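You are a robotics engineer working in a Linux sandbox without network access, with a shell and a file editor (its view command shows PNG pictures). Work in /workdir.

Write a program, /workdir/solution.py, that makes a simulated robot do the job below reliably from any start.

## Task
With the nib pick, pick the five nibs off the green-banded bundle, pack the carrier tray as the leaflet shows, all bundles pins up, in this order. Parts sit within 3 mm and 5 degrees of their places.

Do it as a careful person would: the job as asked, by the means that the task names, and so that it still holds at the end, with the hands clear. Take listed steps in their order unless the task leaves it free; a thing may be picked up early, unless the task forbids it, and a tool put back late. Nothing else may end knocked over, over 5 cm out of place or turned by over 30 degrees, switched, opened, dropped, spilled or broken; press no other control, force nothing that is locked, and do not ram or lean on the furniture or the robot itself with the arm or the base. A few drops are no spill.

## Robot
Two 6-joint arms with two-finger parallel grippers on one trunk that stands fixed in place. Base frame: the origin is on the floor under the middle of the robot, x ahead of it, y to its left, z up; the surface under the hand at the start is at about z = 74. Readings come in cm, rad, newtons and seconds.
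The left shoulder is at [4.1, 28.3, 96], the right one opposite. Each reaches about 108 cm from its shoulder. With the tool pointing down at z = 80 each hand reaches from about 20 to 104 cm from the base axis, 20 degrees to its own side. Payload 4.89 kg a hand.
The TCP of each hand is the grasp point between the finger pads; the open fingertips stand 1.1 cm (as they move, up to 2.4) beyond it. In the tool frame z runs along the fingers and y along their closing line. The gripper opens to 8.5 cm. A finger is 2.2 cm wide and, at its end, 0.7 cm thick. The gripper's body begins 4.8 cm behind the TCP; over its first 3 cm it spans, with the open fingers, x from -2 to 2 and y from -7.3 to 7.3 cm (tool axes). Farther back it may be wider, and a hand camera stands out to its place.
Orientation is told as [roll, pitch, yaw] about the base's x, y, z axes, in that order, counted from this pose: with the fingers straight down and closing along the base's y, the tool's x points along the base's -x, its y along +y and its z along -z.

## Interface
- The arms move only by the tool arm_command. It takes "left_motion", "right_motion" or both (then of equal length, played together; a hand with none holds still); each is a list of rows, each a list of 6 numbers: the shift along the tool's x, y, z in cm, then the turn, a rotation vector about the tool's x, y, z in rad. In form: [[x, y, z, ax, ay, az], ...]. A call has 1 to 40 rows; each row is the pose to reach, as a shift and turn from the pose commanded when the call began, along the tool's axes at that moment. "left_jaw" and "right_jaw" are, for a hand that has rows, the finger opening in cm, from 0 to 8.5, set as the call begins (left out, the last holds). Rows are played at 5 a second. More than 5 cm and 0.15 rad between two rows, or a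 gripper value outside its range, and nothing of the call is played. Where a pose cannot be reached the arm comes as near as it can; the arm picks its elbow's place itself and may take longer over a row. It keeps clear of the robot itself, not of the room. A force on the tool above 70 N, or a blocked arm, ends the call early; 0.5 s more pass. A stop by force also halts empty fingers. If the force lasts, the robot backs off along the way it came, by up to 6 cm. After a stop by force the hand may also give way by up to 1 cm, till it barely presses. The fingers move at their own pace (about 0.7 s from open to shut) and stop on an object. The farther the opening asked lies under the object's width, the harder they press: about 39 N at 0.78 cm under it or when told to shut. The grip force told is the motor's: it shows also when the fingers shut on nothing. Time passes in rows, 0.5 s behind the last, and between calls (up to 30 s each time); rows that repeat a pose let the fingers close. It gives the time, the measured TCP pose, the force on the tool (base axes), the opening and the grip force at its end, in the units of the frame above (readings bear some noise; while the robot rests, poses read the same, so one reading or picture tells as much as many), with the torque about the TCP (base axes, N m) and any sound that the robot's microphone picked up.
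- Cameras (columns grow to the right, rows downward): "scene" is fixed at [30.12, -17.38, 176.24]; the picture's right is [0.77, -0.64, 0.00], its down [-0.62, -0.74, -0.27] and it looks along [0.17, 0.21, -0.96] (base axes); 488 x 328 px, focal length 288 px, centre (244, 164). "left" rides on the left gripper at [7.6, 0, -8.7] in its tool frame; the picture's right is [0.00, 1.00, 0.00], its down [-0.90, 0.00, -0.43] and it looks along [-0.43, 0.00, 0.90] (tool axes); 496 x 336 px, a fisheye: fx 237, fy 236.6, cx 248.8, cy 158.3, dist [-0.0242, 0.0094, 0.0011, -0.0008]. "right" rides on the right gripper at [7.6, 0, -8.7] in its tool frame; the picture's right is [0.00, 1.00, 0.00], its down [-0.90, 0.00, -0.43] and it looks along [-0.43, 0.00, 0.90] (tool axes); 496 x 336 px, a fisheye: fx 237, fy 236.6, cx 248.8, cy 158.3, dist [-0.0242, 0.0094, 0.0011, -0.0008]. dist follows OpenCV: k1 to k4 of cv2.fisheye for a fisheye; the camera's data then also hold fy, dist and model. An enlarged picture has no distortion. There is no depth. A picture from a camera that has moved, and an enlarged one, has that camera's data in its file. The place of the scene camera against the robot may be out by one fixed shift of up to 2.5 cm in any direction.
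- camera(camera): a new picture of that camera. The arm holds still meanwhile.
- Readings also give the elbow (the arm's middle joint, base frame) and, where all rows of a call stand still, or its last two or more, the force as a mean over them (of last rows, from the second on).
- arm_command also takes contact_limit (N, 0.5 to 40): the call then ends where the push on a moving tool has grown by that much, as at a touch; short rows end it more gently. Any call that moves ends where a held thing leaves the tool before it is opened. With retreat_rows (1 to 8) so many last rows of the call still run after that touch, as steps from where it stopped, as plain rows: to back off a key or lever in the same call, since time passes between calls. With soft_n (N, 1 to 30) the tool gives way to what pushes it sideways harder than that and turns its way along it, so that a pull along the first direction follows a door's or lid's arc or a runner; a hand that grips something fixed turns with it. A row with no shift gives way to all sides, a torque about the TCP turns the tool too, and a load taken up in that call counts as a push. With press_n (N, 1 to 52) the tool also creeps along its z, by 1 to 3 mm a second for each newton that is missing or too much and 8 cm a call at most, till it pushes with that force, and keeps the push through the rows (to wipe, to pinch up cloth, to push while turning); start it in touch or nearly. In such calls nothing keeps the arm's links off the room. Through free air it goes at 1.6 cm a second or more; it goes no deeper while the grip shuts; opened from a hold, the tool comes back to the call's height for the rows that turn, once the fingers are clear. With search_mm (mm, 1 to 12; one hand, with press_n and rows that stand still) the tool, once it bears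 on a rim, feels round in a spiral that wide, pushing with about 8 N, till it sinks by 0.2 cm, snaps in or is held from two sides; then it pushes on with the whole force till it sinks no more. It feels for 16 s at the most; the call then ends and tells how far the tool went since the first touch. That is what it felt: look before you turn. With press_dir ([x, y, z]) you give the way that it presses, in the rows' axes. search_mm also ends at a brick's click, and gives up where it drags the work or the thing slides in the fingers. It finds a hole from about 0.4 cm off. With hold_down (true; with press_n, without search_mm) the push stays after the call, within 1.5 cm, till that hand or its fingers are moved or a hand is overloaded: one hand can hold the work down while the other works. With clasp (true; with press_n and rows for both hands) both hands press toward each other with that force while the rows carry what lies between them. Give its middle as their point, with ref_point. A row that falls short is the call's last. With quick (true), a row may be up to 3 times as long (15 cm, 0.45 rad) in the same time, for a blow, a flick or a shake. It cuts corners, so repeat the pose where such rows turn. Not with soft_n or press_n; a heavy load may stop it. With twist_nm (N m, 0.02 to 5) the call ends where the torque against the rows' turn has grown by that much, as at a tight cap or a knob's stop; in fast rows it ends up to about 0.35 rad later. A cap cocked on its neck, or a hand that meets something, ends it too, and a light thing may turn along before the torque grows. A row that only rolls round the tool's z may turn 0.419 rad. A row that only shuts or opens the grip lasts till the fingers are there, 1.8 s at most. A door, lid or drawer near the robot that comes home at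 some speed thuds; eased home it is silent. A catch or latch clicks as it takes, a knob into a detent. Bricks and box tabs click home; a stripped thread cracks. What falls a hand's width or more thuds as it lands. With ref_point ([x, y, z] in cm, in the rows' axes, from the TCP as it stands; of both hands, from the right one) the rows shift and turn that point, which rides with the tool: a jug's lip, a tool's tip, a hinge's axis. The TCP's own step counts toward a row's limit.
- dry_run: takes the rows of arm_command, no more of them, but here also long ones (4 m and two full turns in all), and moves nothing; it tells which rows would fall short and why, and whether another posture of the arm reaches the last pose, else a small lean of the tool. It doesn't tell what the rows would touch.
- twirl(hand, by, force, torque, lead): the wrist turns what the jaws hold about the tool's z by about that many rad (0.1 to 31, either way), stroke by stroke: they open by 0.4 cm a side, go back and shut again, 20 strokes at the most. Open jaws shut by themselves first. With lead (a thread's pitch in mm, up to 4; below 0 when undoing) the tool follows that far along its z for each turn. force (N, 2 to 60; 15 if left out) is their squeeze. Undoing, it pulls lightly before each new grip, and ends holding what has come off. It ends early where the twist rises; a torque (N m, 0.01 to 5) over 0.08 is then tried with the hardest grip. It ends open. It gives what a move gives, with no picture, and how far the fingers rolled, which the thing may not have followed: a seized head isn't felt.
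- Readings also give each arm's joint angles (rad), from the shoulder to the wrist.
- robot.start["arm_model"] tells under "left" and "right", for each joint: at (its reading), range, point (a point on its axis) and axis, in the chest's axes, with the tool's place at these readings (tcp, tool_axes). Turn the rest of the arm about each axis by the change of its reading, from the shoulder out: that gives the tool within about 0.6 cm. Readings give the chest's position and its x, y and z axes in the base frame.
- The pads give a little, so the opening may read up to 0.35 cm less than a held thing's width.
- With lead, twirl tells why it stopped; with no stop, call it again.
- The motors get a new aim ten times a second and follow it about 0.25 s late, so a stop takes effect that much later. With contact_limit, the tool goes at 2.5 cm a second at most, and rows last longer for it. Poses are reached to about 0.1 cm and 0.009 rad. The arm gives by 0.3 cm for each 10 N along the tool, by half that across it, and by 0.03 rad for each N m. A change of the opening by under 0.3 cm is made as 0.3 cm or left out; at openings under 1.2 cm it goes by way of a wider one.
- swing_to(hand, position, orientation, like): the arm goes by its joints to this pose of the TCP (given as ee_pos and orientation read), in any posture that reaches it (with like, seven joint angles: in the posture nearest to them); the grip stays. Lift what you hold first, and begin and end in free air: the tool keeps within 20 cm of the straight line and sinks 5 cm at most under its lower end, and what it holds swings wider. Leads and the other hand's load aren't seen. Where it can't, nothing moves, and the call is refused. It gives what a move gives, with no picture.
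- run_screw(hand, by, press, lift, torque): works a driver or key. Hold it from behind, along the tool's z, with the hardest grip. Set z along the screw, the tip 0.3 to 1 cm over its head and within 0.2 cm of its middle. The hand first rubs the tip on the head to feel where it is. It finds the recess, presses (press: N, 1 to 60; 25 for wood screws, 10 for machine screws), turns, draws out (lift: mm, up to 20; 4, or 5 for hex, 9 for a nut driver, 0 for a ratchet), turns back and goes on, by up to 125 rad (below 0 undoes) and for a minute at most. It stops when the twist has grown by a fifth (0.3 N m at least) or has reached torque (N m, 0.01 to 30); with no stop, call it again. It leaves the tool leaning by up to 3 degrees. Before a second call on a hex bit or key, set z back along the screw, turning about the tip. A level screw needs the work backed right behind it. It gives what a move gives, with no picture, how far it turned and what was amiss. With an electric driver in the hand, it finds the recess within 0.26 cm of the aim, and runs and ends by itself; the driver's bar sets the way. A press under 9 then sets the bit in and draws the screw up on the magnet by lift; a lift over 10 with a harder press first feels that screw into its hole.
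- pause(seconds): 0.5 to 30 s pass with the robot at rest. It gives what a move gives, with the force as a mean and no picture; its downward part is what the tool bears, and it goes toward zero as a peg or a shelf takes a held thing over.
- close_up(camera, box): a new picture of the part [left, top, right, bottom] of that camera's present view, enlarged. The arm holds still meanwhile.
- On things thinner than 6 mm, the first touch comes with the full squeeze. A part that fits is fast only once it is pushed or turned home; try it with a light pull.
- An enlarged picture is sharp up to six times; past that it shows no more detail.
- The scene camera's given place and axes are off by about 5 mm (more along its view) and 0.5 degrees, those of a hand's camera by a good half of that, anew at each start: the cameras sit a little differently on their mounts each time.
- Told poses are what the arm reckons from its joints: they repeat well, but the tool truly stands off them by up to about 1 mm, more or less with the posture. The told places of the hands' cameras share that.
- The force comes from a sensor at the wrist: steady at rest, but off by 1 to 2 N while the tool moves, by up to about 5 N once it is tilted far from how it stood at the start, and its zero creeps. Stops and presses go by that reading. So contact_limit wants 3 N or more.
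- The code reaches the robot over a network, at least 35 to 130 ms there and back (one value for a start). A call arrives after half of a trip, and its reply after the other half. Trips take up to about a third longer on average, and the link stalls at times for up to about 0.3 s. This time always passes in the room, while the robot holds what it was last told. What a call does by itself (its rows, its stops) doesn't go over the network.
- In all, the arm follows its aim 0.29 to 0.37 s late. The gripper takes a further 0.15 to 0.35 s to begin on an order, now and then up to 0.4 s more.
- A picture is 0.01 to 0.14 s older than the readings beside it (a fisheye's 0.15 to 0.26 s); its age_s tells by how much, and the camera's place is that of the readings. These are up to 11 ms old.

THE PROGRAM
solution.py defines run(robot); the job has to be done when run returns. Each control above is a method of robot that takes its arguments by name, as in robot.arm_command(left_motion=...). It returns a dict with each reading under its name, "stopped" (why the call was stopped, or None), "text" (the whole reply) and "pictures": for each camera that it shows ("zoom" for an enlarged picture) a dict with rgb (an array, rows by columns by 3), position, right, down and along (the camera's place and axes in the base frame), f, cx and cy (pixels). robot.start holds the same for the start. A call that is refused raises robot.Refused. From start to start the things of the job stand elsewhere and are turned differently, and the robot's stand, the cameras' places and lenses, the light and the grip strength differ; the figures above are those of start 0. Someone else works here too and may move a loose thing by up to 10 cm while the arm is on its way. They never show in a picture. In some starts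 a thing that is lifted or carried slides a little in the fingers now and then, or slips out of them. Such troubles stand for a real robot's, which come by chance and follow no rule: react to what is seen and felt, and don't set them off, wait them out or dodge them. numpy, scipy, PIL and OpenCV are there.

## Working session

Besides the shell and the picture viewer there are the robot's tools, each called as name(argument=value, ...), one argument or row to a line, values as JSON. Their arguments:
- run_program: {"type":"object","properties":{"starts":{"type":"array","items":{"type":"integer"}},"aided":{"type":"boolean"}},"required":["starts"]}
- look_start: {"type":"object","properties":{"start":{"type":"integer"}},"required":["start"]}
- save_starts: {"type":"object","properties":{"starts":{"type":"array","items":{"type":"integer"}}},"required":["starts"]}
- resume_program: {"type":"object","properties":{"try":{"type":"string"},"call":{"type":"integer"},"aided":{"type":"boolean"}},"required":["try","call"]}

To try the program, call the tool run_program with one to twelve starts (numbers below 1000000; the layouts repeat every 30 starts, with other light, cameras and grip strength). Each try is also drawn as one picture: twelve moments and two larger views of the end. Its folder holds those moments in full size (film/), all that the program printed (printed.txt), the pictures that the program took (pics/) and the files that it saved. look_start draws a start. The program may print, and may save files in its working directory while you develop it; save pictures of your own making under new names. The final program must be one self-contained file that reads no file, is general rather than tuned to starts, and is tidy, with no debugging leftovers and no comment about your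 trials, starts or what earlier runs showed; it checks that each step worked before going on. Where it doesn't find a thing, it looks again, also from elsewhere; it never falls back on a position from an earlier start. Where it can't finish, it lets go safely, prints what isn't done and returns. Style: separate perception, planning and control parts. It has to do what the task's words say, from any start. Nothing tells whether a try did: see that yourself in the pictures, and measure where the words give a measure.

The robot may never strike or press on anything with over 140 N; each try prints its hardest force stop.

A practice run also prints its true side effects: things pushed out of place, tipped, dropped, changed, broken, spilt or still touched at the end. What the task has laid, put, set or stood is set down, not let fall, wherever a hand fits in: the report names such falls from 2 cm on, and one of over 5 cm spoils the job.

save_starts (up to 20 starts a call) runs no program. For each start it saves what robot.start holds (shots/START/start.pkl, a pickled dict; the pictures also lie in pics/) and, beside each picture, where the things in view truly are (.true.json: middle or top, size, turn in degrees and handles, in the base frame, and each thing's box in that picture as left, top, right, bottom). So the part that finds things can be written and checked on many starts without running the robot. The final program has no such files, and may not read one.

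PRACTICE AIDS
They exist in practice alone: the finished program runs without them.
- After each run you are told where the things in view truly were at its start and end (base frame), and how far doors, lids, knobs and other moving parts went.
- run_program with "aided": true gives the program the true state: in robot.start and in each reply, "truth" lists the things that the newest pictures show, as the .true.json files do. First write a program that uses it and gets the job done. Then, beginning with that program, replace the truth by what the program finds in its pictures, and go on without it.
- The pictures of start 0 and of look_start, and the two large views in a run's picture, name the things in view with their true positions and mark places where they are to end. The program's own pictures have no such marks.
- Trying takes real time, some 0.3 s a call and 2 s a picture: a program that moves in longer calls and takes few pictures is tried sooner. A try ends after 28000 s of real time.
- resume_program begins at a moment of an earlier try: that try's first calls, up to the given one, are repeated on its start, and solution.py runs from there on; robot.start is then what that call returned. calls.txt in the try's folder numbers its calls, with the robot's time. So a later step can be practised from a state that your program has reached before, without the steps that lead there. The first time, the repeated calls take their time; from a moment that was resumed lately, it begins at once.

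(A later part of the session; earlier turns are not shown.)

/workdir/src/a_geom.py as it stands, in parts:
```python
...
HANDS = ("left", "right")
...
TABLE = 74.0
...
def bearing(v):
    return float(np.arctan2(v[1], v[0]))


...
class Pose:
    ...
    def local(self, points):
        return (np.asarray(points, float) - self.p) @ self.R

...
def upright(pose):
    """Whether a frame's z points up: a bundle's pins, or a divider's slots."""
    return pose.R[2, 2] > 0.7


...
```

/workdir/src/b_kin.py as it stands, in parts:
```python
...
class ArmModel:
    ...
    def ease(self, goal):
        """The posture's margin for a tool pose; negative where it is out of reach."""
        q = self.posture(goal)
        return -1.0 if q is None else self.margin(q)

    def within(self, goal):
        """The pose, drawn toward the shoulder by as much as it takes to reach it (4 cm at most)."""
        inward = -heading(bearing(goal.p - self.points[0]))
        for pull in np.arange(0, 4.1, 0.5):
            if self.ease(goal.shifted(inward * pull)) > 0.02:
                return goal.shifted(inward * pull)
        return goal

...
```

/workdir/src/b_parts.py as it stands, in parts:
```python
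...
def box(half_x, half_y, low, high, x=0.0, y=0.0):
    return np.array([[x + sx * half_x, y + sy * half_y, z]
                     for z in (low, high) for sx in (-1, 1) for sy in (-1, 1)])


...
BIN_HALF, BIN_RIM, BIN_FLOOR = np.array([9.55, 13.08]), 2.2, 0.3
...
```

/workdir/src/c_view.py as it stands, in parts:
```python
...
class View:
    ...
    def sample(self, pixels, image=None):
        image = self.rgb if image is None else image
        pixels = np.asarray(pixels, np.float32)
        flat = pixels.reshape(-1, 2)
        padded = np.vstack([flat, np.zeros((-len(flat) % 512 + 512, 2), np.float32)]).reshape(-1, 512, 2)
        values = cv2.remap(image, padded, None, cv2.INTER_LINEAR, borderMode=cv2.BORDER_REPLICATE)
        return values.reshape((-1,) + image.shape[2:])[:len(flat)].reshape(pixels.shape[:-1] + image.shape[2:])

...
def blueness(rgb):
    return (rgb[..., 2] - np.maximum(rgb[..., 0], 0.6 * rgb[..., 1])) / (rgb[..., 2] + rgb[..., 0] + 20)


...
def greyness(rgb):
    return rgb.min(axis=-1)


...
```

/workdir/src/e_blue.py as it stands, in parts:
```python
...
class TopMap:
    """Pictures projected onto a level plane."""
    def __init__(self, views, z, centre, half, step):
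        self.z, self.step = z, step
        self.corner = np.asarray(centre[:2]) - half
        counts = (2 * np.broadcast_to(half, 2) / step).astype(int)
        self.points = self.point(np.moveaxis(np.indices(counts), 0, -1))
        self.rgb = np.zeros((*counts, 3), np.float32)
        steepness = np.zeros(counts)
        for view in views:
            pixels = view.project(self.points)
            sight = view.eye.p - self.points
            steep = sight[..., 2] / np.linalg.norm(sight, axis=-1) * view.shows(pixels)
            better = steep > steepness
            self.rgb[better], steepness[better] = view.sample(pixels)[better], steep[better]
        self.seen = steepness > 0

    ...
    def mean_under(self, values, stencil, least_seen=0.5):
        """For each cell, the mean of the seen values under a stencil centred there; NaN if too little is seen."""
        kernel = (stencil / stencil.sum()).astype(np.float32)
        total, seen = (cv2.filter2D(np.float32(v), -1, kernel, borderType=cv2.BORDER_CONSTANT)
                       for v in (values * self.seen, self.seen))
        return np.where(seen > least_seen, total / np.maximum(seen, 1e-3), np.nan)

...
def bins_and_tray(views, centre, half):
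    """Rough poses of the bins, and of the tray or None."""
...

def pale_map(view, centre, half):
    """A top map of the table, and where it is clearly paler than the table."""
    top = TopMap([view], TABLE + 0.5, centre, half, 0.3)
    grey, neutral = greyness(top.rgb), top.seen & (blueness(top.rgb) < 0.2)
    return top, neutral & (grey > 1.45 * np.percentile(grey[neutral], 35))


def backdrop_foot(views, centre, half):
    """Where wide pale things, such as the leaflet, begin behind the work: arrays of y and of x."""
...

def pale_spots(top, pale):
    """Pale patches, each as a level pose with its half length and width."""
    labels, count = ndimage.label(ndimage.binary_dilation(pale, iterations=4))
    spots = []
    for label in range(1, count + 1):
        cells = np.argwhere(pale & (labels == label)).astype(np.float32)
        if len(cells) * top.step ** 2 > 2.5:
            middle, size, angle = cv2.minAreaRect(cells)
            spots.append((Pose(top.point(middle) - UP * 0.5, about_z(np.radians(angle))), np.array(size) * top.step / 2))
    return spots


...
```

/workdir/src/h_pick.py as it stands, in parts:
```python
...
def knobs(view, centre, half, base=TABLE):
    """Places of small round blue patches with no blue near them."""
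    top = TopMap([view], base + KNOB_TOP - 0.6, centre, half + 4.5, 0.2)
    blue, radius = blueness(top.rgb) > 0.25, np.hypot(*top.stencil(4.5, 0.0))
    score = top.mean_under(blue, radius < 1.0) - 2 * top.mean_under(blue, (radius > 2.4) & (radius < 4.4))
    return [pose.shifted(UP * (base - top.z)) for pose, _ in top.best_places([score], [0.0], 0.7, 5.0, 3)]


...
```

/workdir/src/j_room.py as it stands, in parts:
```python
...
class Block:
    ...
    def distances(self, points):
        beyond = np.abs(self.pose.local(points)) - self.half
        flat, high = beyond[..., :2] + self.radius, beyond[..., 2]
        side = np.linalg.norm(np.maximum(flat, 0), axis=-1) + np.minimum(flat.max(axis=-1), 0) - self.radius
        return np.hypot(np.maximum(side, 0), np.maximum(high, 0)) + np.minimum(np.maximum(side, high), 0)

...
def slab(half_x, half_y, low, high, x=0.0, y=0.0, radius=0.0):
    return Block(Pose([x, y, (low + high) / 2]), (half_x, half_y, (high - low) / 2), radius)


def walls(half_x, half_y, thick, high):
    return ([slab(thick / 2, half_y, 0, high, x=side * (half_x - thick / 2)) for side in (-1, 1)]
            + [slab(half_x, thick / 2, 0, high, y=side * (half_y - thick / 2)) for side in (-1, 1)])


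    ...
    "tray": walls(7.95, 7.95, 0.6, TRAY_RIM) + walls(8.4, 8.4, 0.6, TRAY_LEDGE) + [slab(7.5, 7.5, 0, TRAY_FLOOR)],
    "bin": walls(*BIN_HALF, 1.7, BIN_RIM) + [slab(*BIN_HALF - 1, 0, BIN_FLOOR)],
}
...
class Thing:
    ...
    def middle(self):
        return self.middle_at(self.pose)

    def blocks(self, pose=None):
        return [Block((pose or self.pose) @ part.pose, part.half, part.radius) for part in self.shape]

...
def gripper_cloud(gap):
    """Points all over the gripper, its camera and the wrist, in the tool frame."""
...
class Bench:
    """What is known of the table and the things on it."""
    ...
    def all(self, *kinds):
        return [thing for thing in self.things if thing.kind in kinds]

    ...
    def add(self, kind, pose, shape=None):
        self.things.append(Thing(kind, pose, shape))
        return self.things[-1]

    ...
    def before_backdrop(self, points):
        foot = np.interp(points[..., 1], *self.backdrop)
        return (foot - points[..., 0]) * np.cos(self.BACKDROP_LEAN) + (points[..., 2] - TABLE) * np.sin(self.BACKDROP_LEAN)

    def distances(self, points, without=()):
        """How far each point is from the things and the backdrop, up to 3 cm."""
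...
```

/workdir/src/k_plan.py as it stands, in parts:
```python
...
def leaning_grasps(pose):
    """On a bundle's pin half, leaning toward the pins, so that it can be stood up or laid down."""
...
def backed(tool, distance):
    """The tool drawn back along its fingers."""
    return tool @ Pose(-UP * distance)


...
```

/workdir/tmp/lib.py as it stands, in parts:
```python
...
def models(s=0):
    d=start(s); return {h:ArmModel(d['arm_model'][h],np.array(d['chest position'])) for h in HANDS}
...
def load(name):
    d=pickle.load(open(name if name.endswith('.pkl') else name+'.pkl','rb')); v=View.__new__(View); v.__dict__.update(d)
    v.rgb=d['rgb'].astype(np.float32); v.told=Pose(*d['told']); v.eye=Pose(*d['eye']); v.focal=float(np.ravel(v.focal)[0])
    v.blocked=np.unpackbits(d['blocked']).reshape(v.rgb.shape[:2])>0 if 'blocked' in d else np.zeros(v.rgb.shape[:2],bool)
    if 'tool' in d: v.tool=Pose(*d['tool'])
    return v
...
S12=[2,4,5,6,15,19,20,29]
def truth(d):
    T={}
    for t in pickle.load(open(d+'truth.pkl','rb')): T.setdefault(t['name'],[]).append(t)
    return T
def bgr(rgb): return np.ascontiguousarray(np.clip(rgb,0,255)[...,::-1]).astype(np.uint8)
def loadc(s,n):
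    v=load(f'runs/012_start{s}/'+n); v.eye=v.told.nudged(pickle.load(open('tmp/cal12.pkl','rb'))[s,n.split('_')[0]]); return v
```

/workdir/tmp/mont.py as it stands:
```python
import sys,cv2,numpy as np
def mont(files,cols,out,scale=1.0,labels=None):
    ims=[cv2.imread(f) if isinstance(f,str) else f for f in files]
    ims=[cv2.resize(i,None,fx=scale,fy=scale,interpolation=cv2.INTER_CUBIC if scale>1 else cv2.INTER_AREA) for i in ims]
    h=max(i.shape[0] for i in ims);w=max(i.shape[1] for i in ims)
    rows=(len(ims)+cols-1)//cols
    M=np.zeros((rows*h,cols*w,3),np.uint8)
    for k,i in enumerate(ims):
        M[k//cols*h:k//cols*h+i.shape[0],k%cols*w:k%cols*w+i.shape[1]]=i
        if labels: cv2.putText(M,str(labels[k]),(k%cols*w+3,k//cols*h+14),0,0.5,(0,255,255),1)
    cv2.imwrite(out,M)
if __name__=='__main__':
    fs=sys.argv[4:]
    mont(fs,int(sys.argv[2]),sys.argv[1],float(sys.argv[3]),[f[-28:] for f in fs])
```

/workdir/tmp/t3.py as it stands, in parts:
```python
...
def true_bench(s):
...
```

View /workdir/start0/pics/000_scene.png

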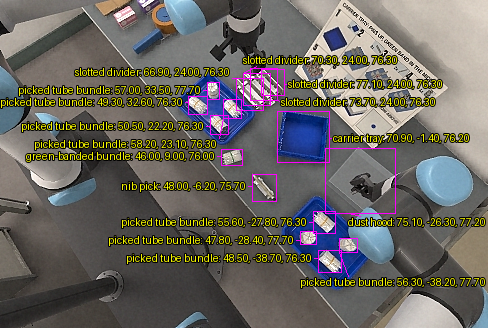

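```bash
cd /workdir && cat > tmp/t4.py <<'E'
import sys; sys.path.insert(0,'tmp')
from t3 import *
A=models(0)
for s in (0,8,10):
  b,pk=true_bench(s)
  for t in b.all('bundle','green bundle'):
    if upright(t.pose): continue
    arm=A['left' if t.middle[1]>pk[1] else 'right']
    print(s,t.kind,t.middle,np.degrees(bearing(t.pose.R[:,2])).round())
    for c,tool in leaning_grasps(t.pose):
        pts=tool(gripper_cloud(5.6))
        per={o.kind+str(i):round(min(bl.distances(pts).min() for bl in o.blocks()),2) for i,o in enumerate(b.things) if o is not t}
        print('   ',round(c,2),'ease',round(arm.ease(tool),2),round(arm.ease(arm.within(backed(tool,9))),2),'z',round(pts[:,2].min()-74,2),{k:v for k,v in per.items() if v<.5})
E
python3 tmp/t4.py | head -80
```

```text
0 green bundle [46.411  8.842 76.   ] 159.0
    0.0 ease -0.02 -0.0 z 0.63 {}
    0.0 ease 0.39 0.2 z 0.63 {}
    0.28 ease -0.02 -0.0 z 0.57 {'bin17': np.float64(0.45)}
    0.28 ease 0.41 0.26 z 0.57 {'bin17': np.float64(0.45)}
    0.28 ease -0.02 -0.01 z 0.74 {}
    0.28 ease 0.4 0.19 z 0.61 {}
0 bundle [49.216 33.032 76.3  ] -79.0
    0.0 ease 0.64 0.68 z 0.93 {'bundle9': np.float64(-0.16), 'bin17': np.float64(-0.03)}
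    0.0 ease 0.64 0.68 z 0.93 {'bundle9': np.float64(-0.16), 'bundle10': np.float64(-0.94), 'bin17': np.float64(0.01)}
    0.28 ease 0.74 0.77 z 0.87 {'bundle9': np.float64(-0.21), 'bin17': np.float64(-0.02)}
    0.28 ease 0.74 0.77 z 0.87 {'bundle9': np.float64(-0.21), 'bundle10': np.float64(-0.08), 'bin17': np.float64(0.02)}
    0.28 ease 0.55 0.61 z 1.04 {'bundle9': np.float64(0.01), 'bundle10': np.float64(-0.73), 'bin17': np.float64(-0.04)}
    0.28 ease 0.55 0.61 z 0.91 {'bundle9': np.float64(0.01), 'bundle10': np.float64(-1.28), 'bin17': np.float64(-0.0)}
0 bundle [50.485 21.76  76.3  ] 88.0
    0.0 ease 0.56 0.61 z 0.93 {'bundle11': np.float64(-0.26), 'bin17': np.float64(0.02)}
    0.0 ease 0.56 0.61 z 0.93 {'bundle8': np.float64(-0.73), 'bundle11': np.float64(-0.26), 'bin17': np.float64(0.11)}
    0.28 ease 0.56 0.6 z 0.87 {'bundle11': np.float64(0.02), 'bin17': np.float64(0.04)}
    0.28 ease 0.56 0.6 z 0.87 {'bundle8': np.float64(0.09), 'bundle11': np.float64(0.02), 'bin17': np.float64(0.02)}
    0.28 ease 0.47 0.54 z 1.04 {'bundle8': np.float64(-0.72), 'bundle11': np.float64(-0.47), 'bin17': np.float64(-0.0)}
    0.28 ease 0.47 0.54 z 0.91 {'bundle8': np.float64(-1.29), 'bundle11': np.float64(-0.47), 'bin17': np.float64(0.07)}
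0 bundle [58.169 23.539 76.3  ] -86.0
    0.0 ease 0.64 0.67 z 0.93 {'bundle10': np.float64(0.37), 'bin17': np.float64(-0.09)}
    0.0 ease 0.64 0.67 z 0.93 {'bundle10': np.float64(0.37), 'bin17': np.float64(-0.06)}
    0.28 ease 0.74 0.77 z 0.87 {'bin17': np.float64(-0.08)}
    0.28 ease 0.74 0.77 z 0.87 {'bin17': np.float64(-0.05)}
    0.28 ease 0.54 0.59 z 1.04 {'bundle10': np.float64(0.21), 'bin17': np.float64(-0.07)}
    0.28 ease 0.54 0.59 z 0.91 {'bundle10': np.float64(0.21), 'bin17': np.float64(-0.07)}
0 bundle [ 55.654 -28.237  76.3  ] 97.0
    0.0 ease 0.56 0.59 z 0.93 {'bundle12': np.float64(-0.0), 'bin18': np.float64(-0.08)}
    0.0 ease 0.56 0.59 z 0.93 {'bundle12': np.float64(-0.0), 'bin18': np.float64(-0.05)}
    0.28 ease 0.69 0.71 z 0.87 {'bundle12': np.float64(-0.14), 'bin18': np.float64(-0.07)}
    0.28 ease 0.69 0.71 z 0.87 {'bundle12': np.float64(-0.14), 'bin18': np.float64(-0.03)}
    0.28 ease 0.44 0.49 z 1.04 {'bundle12': np.float64(0.2), 'bin18': np.float64(-0.06)}
    0.28 ease 0.44 0.49 z 0.91 {'bundle12': np.float64(0.2), 'bin18': np.float64(-0.06)}
0 bundle [ 48.446 -38.263  76.3  ] -83.0
    0.0 ease 0.66 0.78 z 0.93 {'bundle15': np.float64(-0.05), 'bin18': np.float64(-0.08)}
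    0.0 ease 0.58 0.49 z 0.93 {'bundle15': np.float64(-0.05), 'bin18': np.float64(-0.04)}
    0.28 ease 0.61 0.73 z 0.87 {'bundle15': np.float64(-0.17), 'bin18': np.float64(-0.07)}
    0.28 ease 0.61 0.6 z 0.87 {'bundle15': np.float64(-0.17), 'bin18': np.float64(-0.03)}
    0.28 ease 0.7 0.78 z 1.04 {'bundle15': np.float64(0.14), 'bin18': np.float64(-0.06)}
    0.28 ease 0.48 0.39 z 0.91 {'bundle15': np.float64(0.14), 'bin18': np.float64(-0.06)}
8 green bundle [62.44   8.315 76.   ] -178.0
    0.0 ease 0.29 0.34 z 0.63 {'bin17': np.float64(-0.23)}
    0.0 ease 0.82 0.67 z 0.63 {'bin17': np.float64(-0.23)}
    0.28 ease 0.31 0.35 z 0.57 {'bin17': np.float64(-0.23)}
    0.28 ease 0.84 0.71 z 0.57 {'bin17': np.float64(-0.23)}
    0.28 ease 0.25 0.31 z 0.74 {'bin17': np.float64(-0.24)}
    0.28 ease 0.83 0.65 z 0.61 {'bin17': np.float64(-0.24)}
8 bundle [63.646 30.837 76.3  ] -83.0
    0.0 ease 0.6 0.64 z 0.93 {'bundle9': np.float64(-0.1), 'bin17': np.float64(-0.06)}
    0.0 ease 0.6 0.64 z 0.93 {'bundle9': np.float64(-0.1), 'bundle10': np.float64(-0.95), 'bin17': np.float64(-0.02)}
    0.28 ease 0.72 0.74 z 0.87 {'bundle9': np.float64(-0.19), 'bin17': np.float64(-0.05)}
    0.28 ease 0.72 0.74 z 0.87 {'bundle9': np.float64(-0.19), 'bundle10': np.float64(-0.09), 'bin17': np.float64(-0.0)}
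    0.28 ease 0.5 0.55 z 1.04 {'bundle9': np.float64(0.07), 'bundle10': np.float64(-0.72), 'bin17': np.float64(-0.04)}
    0.28 ease 0.5 0.55 z 0.91 {'bundle9': np.float64(0.07), 'bundle10': np.float64(-1.3), 'bin17': np.float64(-0.04)}
8 bundle [64.154 19.562 76.3  ] 84.0
    0.0 ease 0.57 0.6 z 0.93 {'bundle11': np.float64(-0.22), 'bin17': np.float64(-0.01)}
    0.0 ease 0.57 0.6 z 0.93 {'bundle8': np.float64(-0.69), 'bundle11': np.float64(-0.22), 'bin17': np.float64(0.08)}
    0.28 ease 0.69 0.71 z 0.87 {'bundle11': np.float64(0.06), 'bin17': np.float64(0.01)}
    0.28 ease 0.69 0.71 z 0.87 {'bundle8': np.float64(0.11), 'bundle11': np.float64(0.06), 'bin17': np.float64(0.02)}
    0.28 ease 0.45 0.5 z 1.04 {'bundle8': np.float64(-0.71), 'bundle11': np.float64(-0.43), 'bin17': np.float64(-0.03)}
    0.28 ease 0.45 0.5 z 0.91 {'bundle8': np.float64(-1.26), 'bundle11': np.float64(-0.43), 'bin17': np.float64(0.05)}
8 bundle [72.   20.84 76.3 ] -90.0
    0.0 ease 0.6 0.63 z 0.93 {'bundle10': np.float64(0.41), 'bin17': np.float64(-0.12)}
    0.0 ease 0.6 0.63 z 0.93 {'bundle10': np.float64(0.41), 'bin17': np.float64(-0.09)}
    0.28 ease 0.72 0.73 z 0.87 {'bin17': np.float64(-0.11)}
    0.28 ease 0.72 0.73 z 0.87 {'bin17': np.float64(-0.07)}
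    0.28 ease 0.49 0.53 z 1.04 {'bundle10': np.float64(0.26), 'bin17': np.float64(-0.1)}
    0.28 ease 0.49 0.53 z 0.91 {'bundle10': np.float64(0.26), 'bin17': np.float64(-0.1)}
8 bundle [ 71.969 -31.139  76.3  ] 86.0
    0.0 ease 0.58 0.6 z 0.93 {'bundle12': np.float64(0.03), 'bin18': np.float64(-0.1)}
    0.0 ease 0.58 0.6 z 0.93 {'bundle12': np.float64(0.03), 'bin18': np.float64(-0.07)}
    0.28 ease 0.7 0.72 z 0.87 {'bundle12': np.float64(-0.11), 'bin18': np.float64(-0.1)}
    0.28 ease 0.7 0.72 z 0.87 {'bundle12': np.float64(-0.11), 'bin18': np.float64(-0.06)}
    0.28 ease 0.46 0.5 z 1.04 {'bundle12': np.float64(0.22), 'bin18': np.float64(-0.08)}
    0.28 ease 0.46 0.5 z 0.91 {'bundle12': np.float64(0.22), 'bin18': np.float64(-0.08)}
8 bundle [ 63.031 -39.661  76.3  ] -94.0
    0.0 ease 0.63 0.67 z 0.93 {'bundle15': np.float64(0.03), 'bin18': np.float64(-0.1)}
    0.0 ease 0.63 0.67 z 0.93 {'bundle15': np.float64(0.03), 'bin18': np.float64(-0.07)}Exception ignored on flushing sys.stdout:
BrokenPipeError: [Errno 32] Broken pipe
```

```bash
cd /workdir && ls runs/012_start2/ | head -50; cat > tmp/t5.py <<'E'
import sys; sys.path.insert(0,'tmp')
from lib import *
ims=[bgr(loadc(s,n).rgb) for s,n in ((2,'left_near_bin'),(5,'right_near_bin'))]
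cv2.imwrite('tmp/v.png',cv2.resize(np.hstack(ims),None,fx=1.5,fy=1.5,interpolation=cv2.INTER_CUBIC))
E
python3 tmp/t5.py
```

```text
calls.txt
film
film.png
left_cal0.pkl
left_cal1.pkl
left_cal2.pkl
left_cal3.pkl
left_cal4.pkl
left_far_bin.pkl
left_far_green.pkl
left_far_rack.pkl
left_near_bin.pkl
left_near_green.pkl
left_near_rack.pkl
left_sv0.pkl
left_sv1.pkl
pics
printed.txt
right_cal0.pkl
right_cal1.pkl
right_cal2.pkl
right_cal3.pkl
right_cal4.pkl
right_far_bin.pkl
right_far_hood.pkl
right_far_pick.pkl
right_near_bin.pkl
right_near_hood.pkl
right_near_pick.pkl
right_sv0.pkl
right_sv1.pkl
solution.py
truth.pkl
```

View /workdir/tmp/v.png

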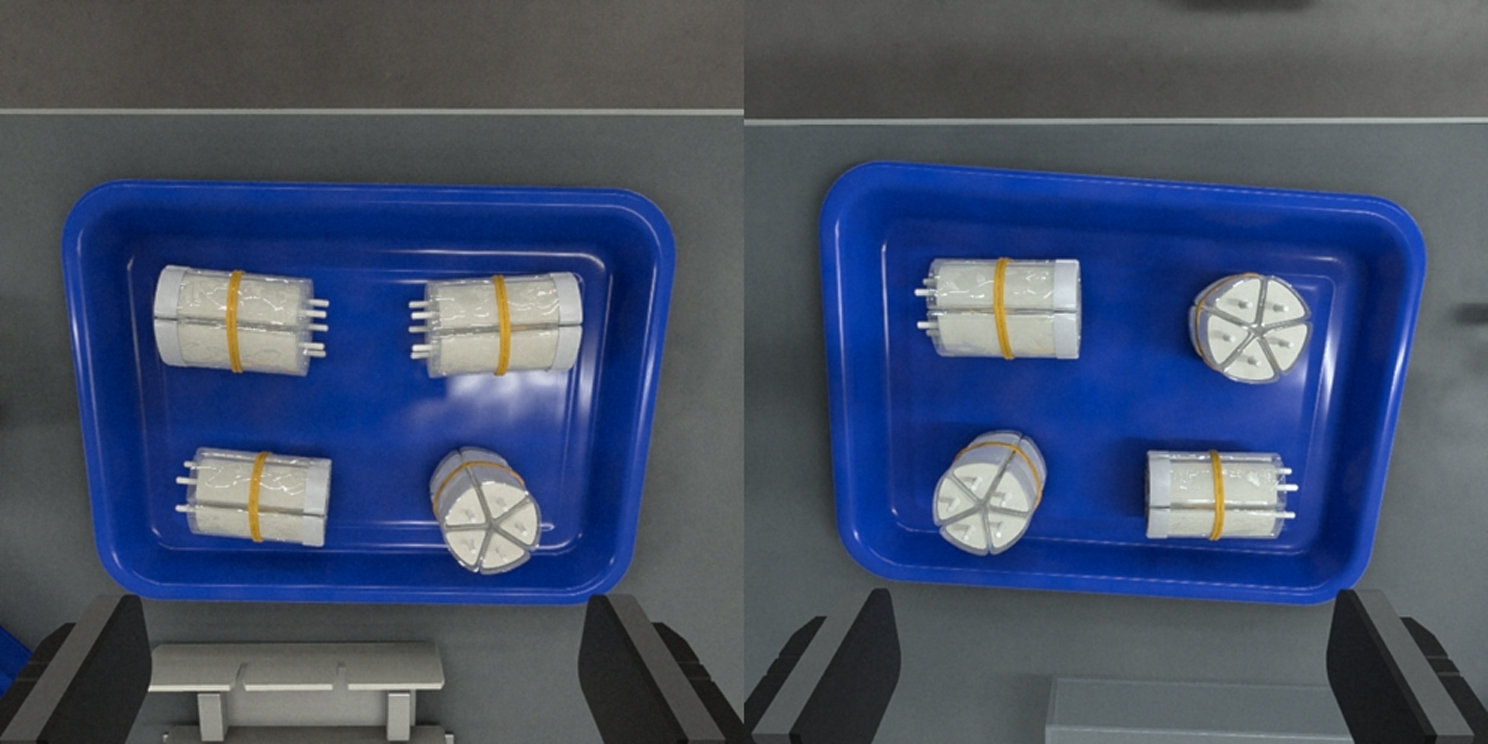

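```bash
cd /workdir && cat > tmp/t6.py <<'E'
import sys,time; sys.path.insert(0,'tmp')
from lib import *
ims=[]
for s in S12:
    V=[load(f'runs/012_start{s}/{h}_sv{i}') for h in HANDS for i in (0,1)]
    t0=time.time()
    C,H=np.array([75,0.]),np.array([45,65.])
    ys,xs=backdrop_foot(V,C,H)
    top=TopMap(V,TABLE+.5,C,H,.3)
    im=bgr(top.rgb)
    for y,x in zip(ys,xs):
        if x<200: cv2.circle(im,(int((y+65)/.3),int((x-30)/.3)),1,(0,0,255),-1)
    for k,v in enumerate(V):
        t,p=pale_map(v,C,H)
        for pose,half in pale_spots(t,p):
            c=pose(box(half[0],half[1],0,0)[[0,1,3,2]])
            cv2.polylines(im,[np.column_stack([(c[:,1]+65)/.3,(c[:,0]-30)/.3]).astype(np.int32)],True,[(0,255,0),(0,255,255),(255,0,255),(255,255,0)][k],1)
    print(s,round(time.time()-t0,1),truth(f'runs/012_start{s}/')['nib pick'][0]['centre'],xs.min())
    ims.append(im)
cv2.imwrite('tmp/v.png',np.vstack([np.hstack(ims[i:i+3]) if i<6 else np.hstack(ims[6:]+[ims[0]*0]) for i in (0,3,6)]))
E
python3 tmp/t6.py
```

```text
2 0.5 [68.0, -11.2, 75.7] 107.39999999999999
4 0.5 [48.0, 3.8, 75.7] 87.0
5 0.5 [63.0, 3.8, 75.7] 54.9
6 0.4 [68.0, -6.2, 75.7] 107.7
15 0.4 [58.0, -16.2, 75.7] 97.8
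19 0.4 [68.0, -1.2, 75.7] 109.8
20 0.4 [53.0, -16.2, 75.7] 93.3
29 0.4 [53.0, -1.2, 75.7] 30.0
```

View /workdir/tmp/v.png

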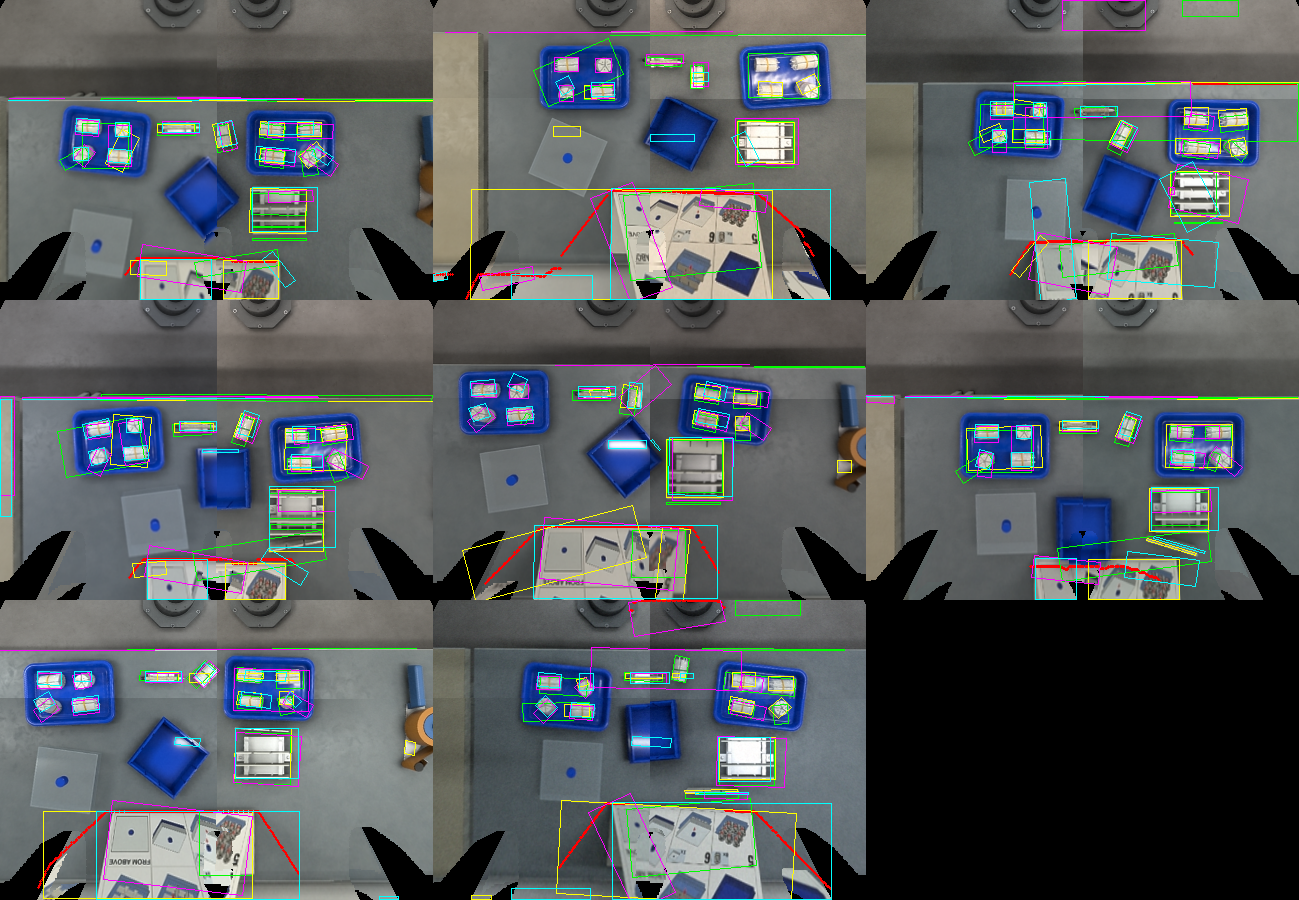

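```bash
cd /workdir
python3 - <<'E'
import re
def sub(f,a,b,n=1):
    s=open(f).read(); assert s.count(a)>=1,(f,a); open(f,'w').write(s.replace(a,b) if n==0 else s.replace(a,b,n))
# top map remembers its source
sub('src/e_blue.py','''        steepness = np.zeros(counts)
        for view in views:
''','''        steepness, self.source = np.zeros(counts), np.full(counts, -1)
        for index, view in enumerate(views):
''')
sub('src/e_blue.py','''            self.rgb[better], steepness[better] = view.sample(pixels)[better], steep[better]
''','''            self.rgb[better], steepness[better], self.source[better] = view.sample(pixels)[better], steep[better], index
''')
s=open('src/e_blue.py').read()
a=s.index('def pale_map'); b=s.index('def pale_spots')
s=s[:a]+'''def pale_map(views, centre, half, front):
    """A top map of the table behind `front`, and where it is clearly paler than the table."""
    top = TopMap(views, TABLE + 0.5, centre, half, 0.3)
    grey, neutral = greyness(top.rgb), (blueness(top.rgb) < 0.2) & (top.points[..., 0] > front)
    pale = np.zeros_like(neutral)
    for index in np.unique(top.source[neutral & top.seen]):
        own = neutral & (top.source == index)
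        pale |= own & (grey > 1.45 * np.percentile(grey[own], 30))
    return top, pale


def backdrop_foot(top, pale):
    """Where wide pale things, such as the leaflet, begin behind the work: arrays of y and of x."""
    patch = np.ones((int(7 / top.step) | 1, int(27 / top.step) | 1), np.uint8)
    wide = pale & (cv2.dilate(np.uint8(top.mean_under(pale, patch) > 0.72), patch) > 0)
    foot = np.where(wide, top.points[..., 0], 500.0).min(axis=0)
    return top.points[0, :, 1], ndimage.minimum_filter1d(ndimage.median_filter(foot, 21), 11)


'''+s[b:]
open('src/e_blue.py','w').write(s)
sub('src/j_room.py','''    "bin": walls(*BIN_HALF, 1.7, BIN_RIM) + [slab(*BIN_HALF - 1, 0, BIN_FLOOR)],''',
'''    "bin": walls(*BIN_HALF, 0.9, BIN_RIM) + walls(*BIN_HALF, 1.4, 1.5) + walls(*BIN_HALF, 1.9, 0.8),''')
E
cat > tmp/t6.py <<'E'
import sys,time; sys.path.insert(0,'tmp')
from lib import *
ims=[]
for s in S12:
    V=[load(f'runs/012_start{s}/{h}_sv{i}') for h in HANDS for i in (0,1)]
    t0=time.time()
    C,H=np.array([75,0.]),np.array([45,65.])
    bins,tray=bins_and_tray(V,C,H)
    b=Bench(); [b.add('bin',p) for p in bins]; b.add('tray',tray)
    b.front=min(p.p[0] for p in bins)-BIN_HALF[0]-1
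    top,pale=pale_map(V,C,H,b.front)
    ys,xs=b.backdrop=backdrop_foot(top,pale&(top.points[...,0]>b.front+32))
    im=bgr(top.rgb)
    for y,x in zip(ys,xs):
        if x<200: cv2.circle(im,(int((y+65)/.3),int((x-30)/.3)),1,(0,0,255),-1)
    inside=np.any([np.all(np.abs(t.pose.local(top.points)[...,:2])<(BIN_HALF if t.kind=='bin' else 8.4),axis=-1) for t in b.things],axis=0)
    for pose,half in pale_spots(top,pale&~inside&(b.before_backdrop(top.points)>0.5)):
            c=pose(box(half[0],half[1],0,0)[[0,1,3,2]])
            cv2.polylines(im,[np.column_stack([(c[:,1]+65)/.3,(c[:,0]-30)/.3]).astype(np.int32)],True,(0,255,0),1)
    for v in V:
        for k in knobs(v,C,H): cv2.circle(im,(int((k.p[1]+65)/.3),int((k.p[0]-30)/.3)),6,(0,255,255),1)
    print(s,round(time.time()-t0,1),truth(f'runs/012_start{s}/')['nib pick'][0]['centre'],xs.min())
    ims.append(im)
cv2.imwrite('tmp/v.png',np.vstack([np.hstack(ims[i:i+3]) if i<6 else np.hstack(ims[6:]+[ims[0]*0]) for i in (0,3,6)]))
E
python3 tmp/t6.py
```

```text
2 1.9 [68.0, -11.2, 75.7] 107.7
4 1.7 [48.0, 3.8, 75.7] 87.3
5 1.3 [63.0, 3.8, 75.7] 102.3
6 1.5 [68.0, -6.2, 75.7] 107.7
15 1.3 [58.0, -16.2, 75.7] 97.8
19 1.7 [68.0, -1.2, 75.7] 110.7
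20 2.0 [53.0, -16.2, 75.7] 93.3
29 1.8 [53.0, -1.2, 75.7] 91.5
```

View /workdir/tmp/v.png

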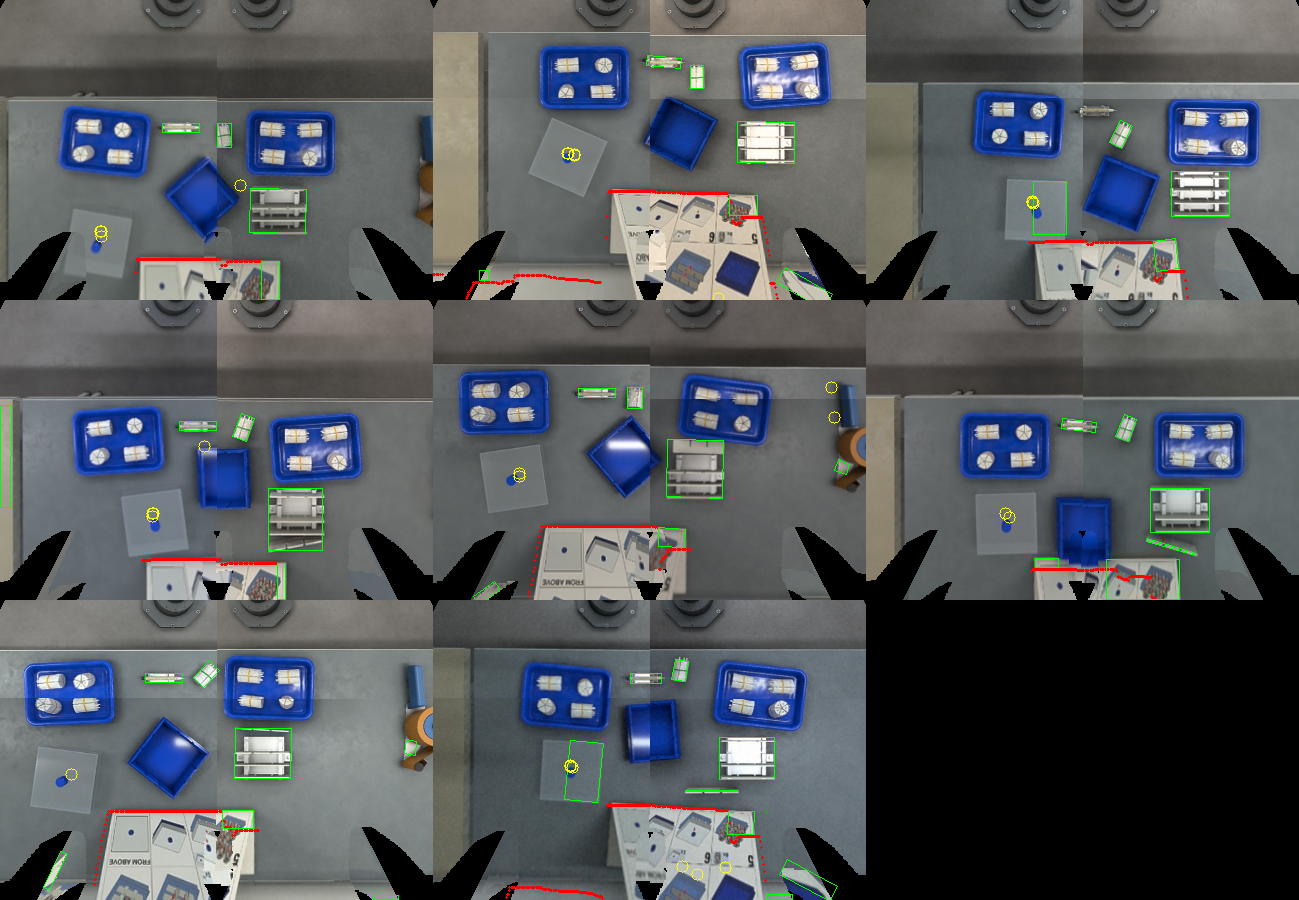

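```bash
cd /workdir && cat > tmp/sub.py <<'E'
def sub(f,a,b,n=1):
    f='/workdir/src/'+f if '/' not in f else f
    s=open(f).read(); assert s.count(a)>=1,(f,a); open(f,'w').write(s.replace(a,b) if n==0 else s.replace(a,b,n))
def between(f,a,b,new):
    f='/workdir/src/'+f if '/' not in f else f
    s=open(f).read(); i=s.index(a); j=s.index(b,i+1) if b else len(s); open(f,'w').write(s[:i]+new+s[j:])
E
python3 - <<'E'
import sys; sys.path.insert(0,'tmp')
from sub import *
sub('e_blue.py','''        steepness, self.source = np.zeros(counts), np.full(counts, -1)
        for index, view in enumerate(views):
''','''        steepness = np.zeros(counts)
        for view in views:
''')
sub('e_blue.py','''            self.rgb[better], steepness[better], self.source[better] = view.sample(pixels)[better], steep[better], index
''','''            self.rgb[better], steepness[better] = view.sample(pixels)[better], steep[better]
''')
between('e_blue.py','def pale_map','def backdrop_foot','''def pale_votes(views, centre, half, front):
    """A top map, and in how many views each place behind `front` is clearly paler than the table."""
    votes = 0
    for view in views:
        top = TopMap([view], TABLE + 0.5, centre, half, 0.3)
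        grey, neutral = greyness(top.rgb), top.seen & (blueness(top.rgb) < 0.2) & (top.points[..., 0] > front)
        votes = votes + (neutral & (grey > 1.45 * np.percentile(grey[neutral], 35)))
    return TopMap(views, TABLE + 0.5, centre, half, 0.3), votes


''')
sub('tmp/t6.py','top,pale=pale_map(V,C,H,b.front)','top,votes=pale_votes(V,C,H,b.front)')
sub('tmp/t6.py','backdrop_foot(top,pale&','backdrop_foot(top,(votes>0)&')
sub('tmp/t6.py','pale_spots(top,pale&','pale_spots(top,(votes>1)&')
E
python3 tmp/t6.py
```

```text
2 1.8 [68.0, -11.2, 75.7] 107.39999999999999
4 1.8 [48.0, 3.8, 75.7] 87.0
5 1.8 [63.0, 3.8, 75.7] 101.7
6 1.5 [68.0, -6.2, 75.7] 107.7
15 1.5 [58.0, -16.2, 75.7] 97.8
19 1.7 [68.0, -1.2, 75.7] 110.7
20 1.7 [53.0, -16.2, 75.7] 93.3
29 1.8 [53.0, -1.2, 75.7] 90.9
```

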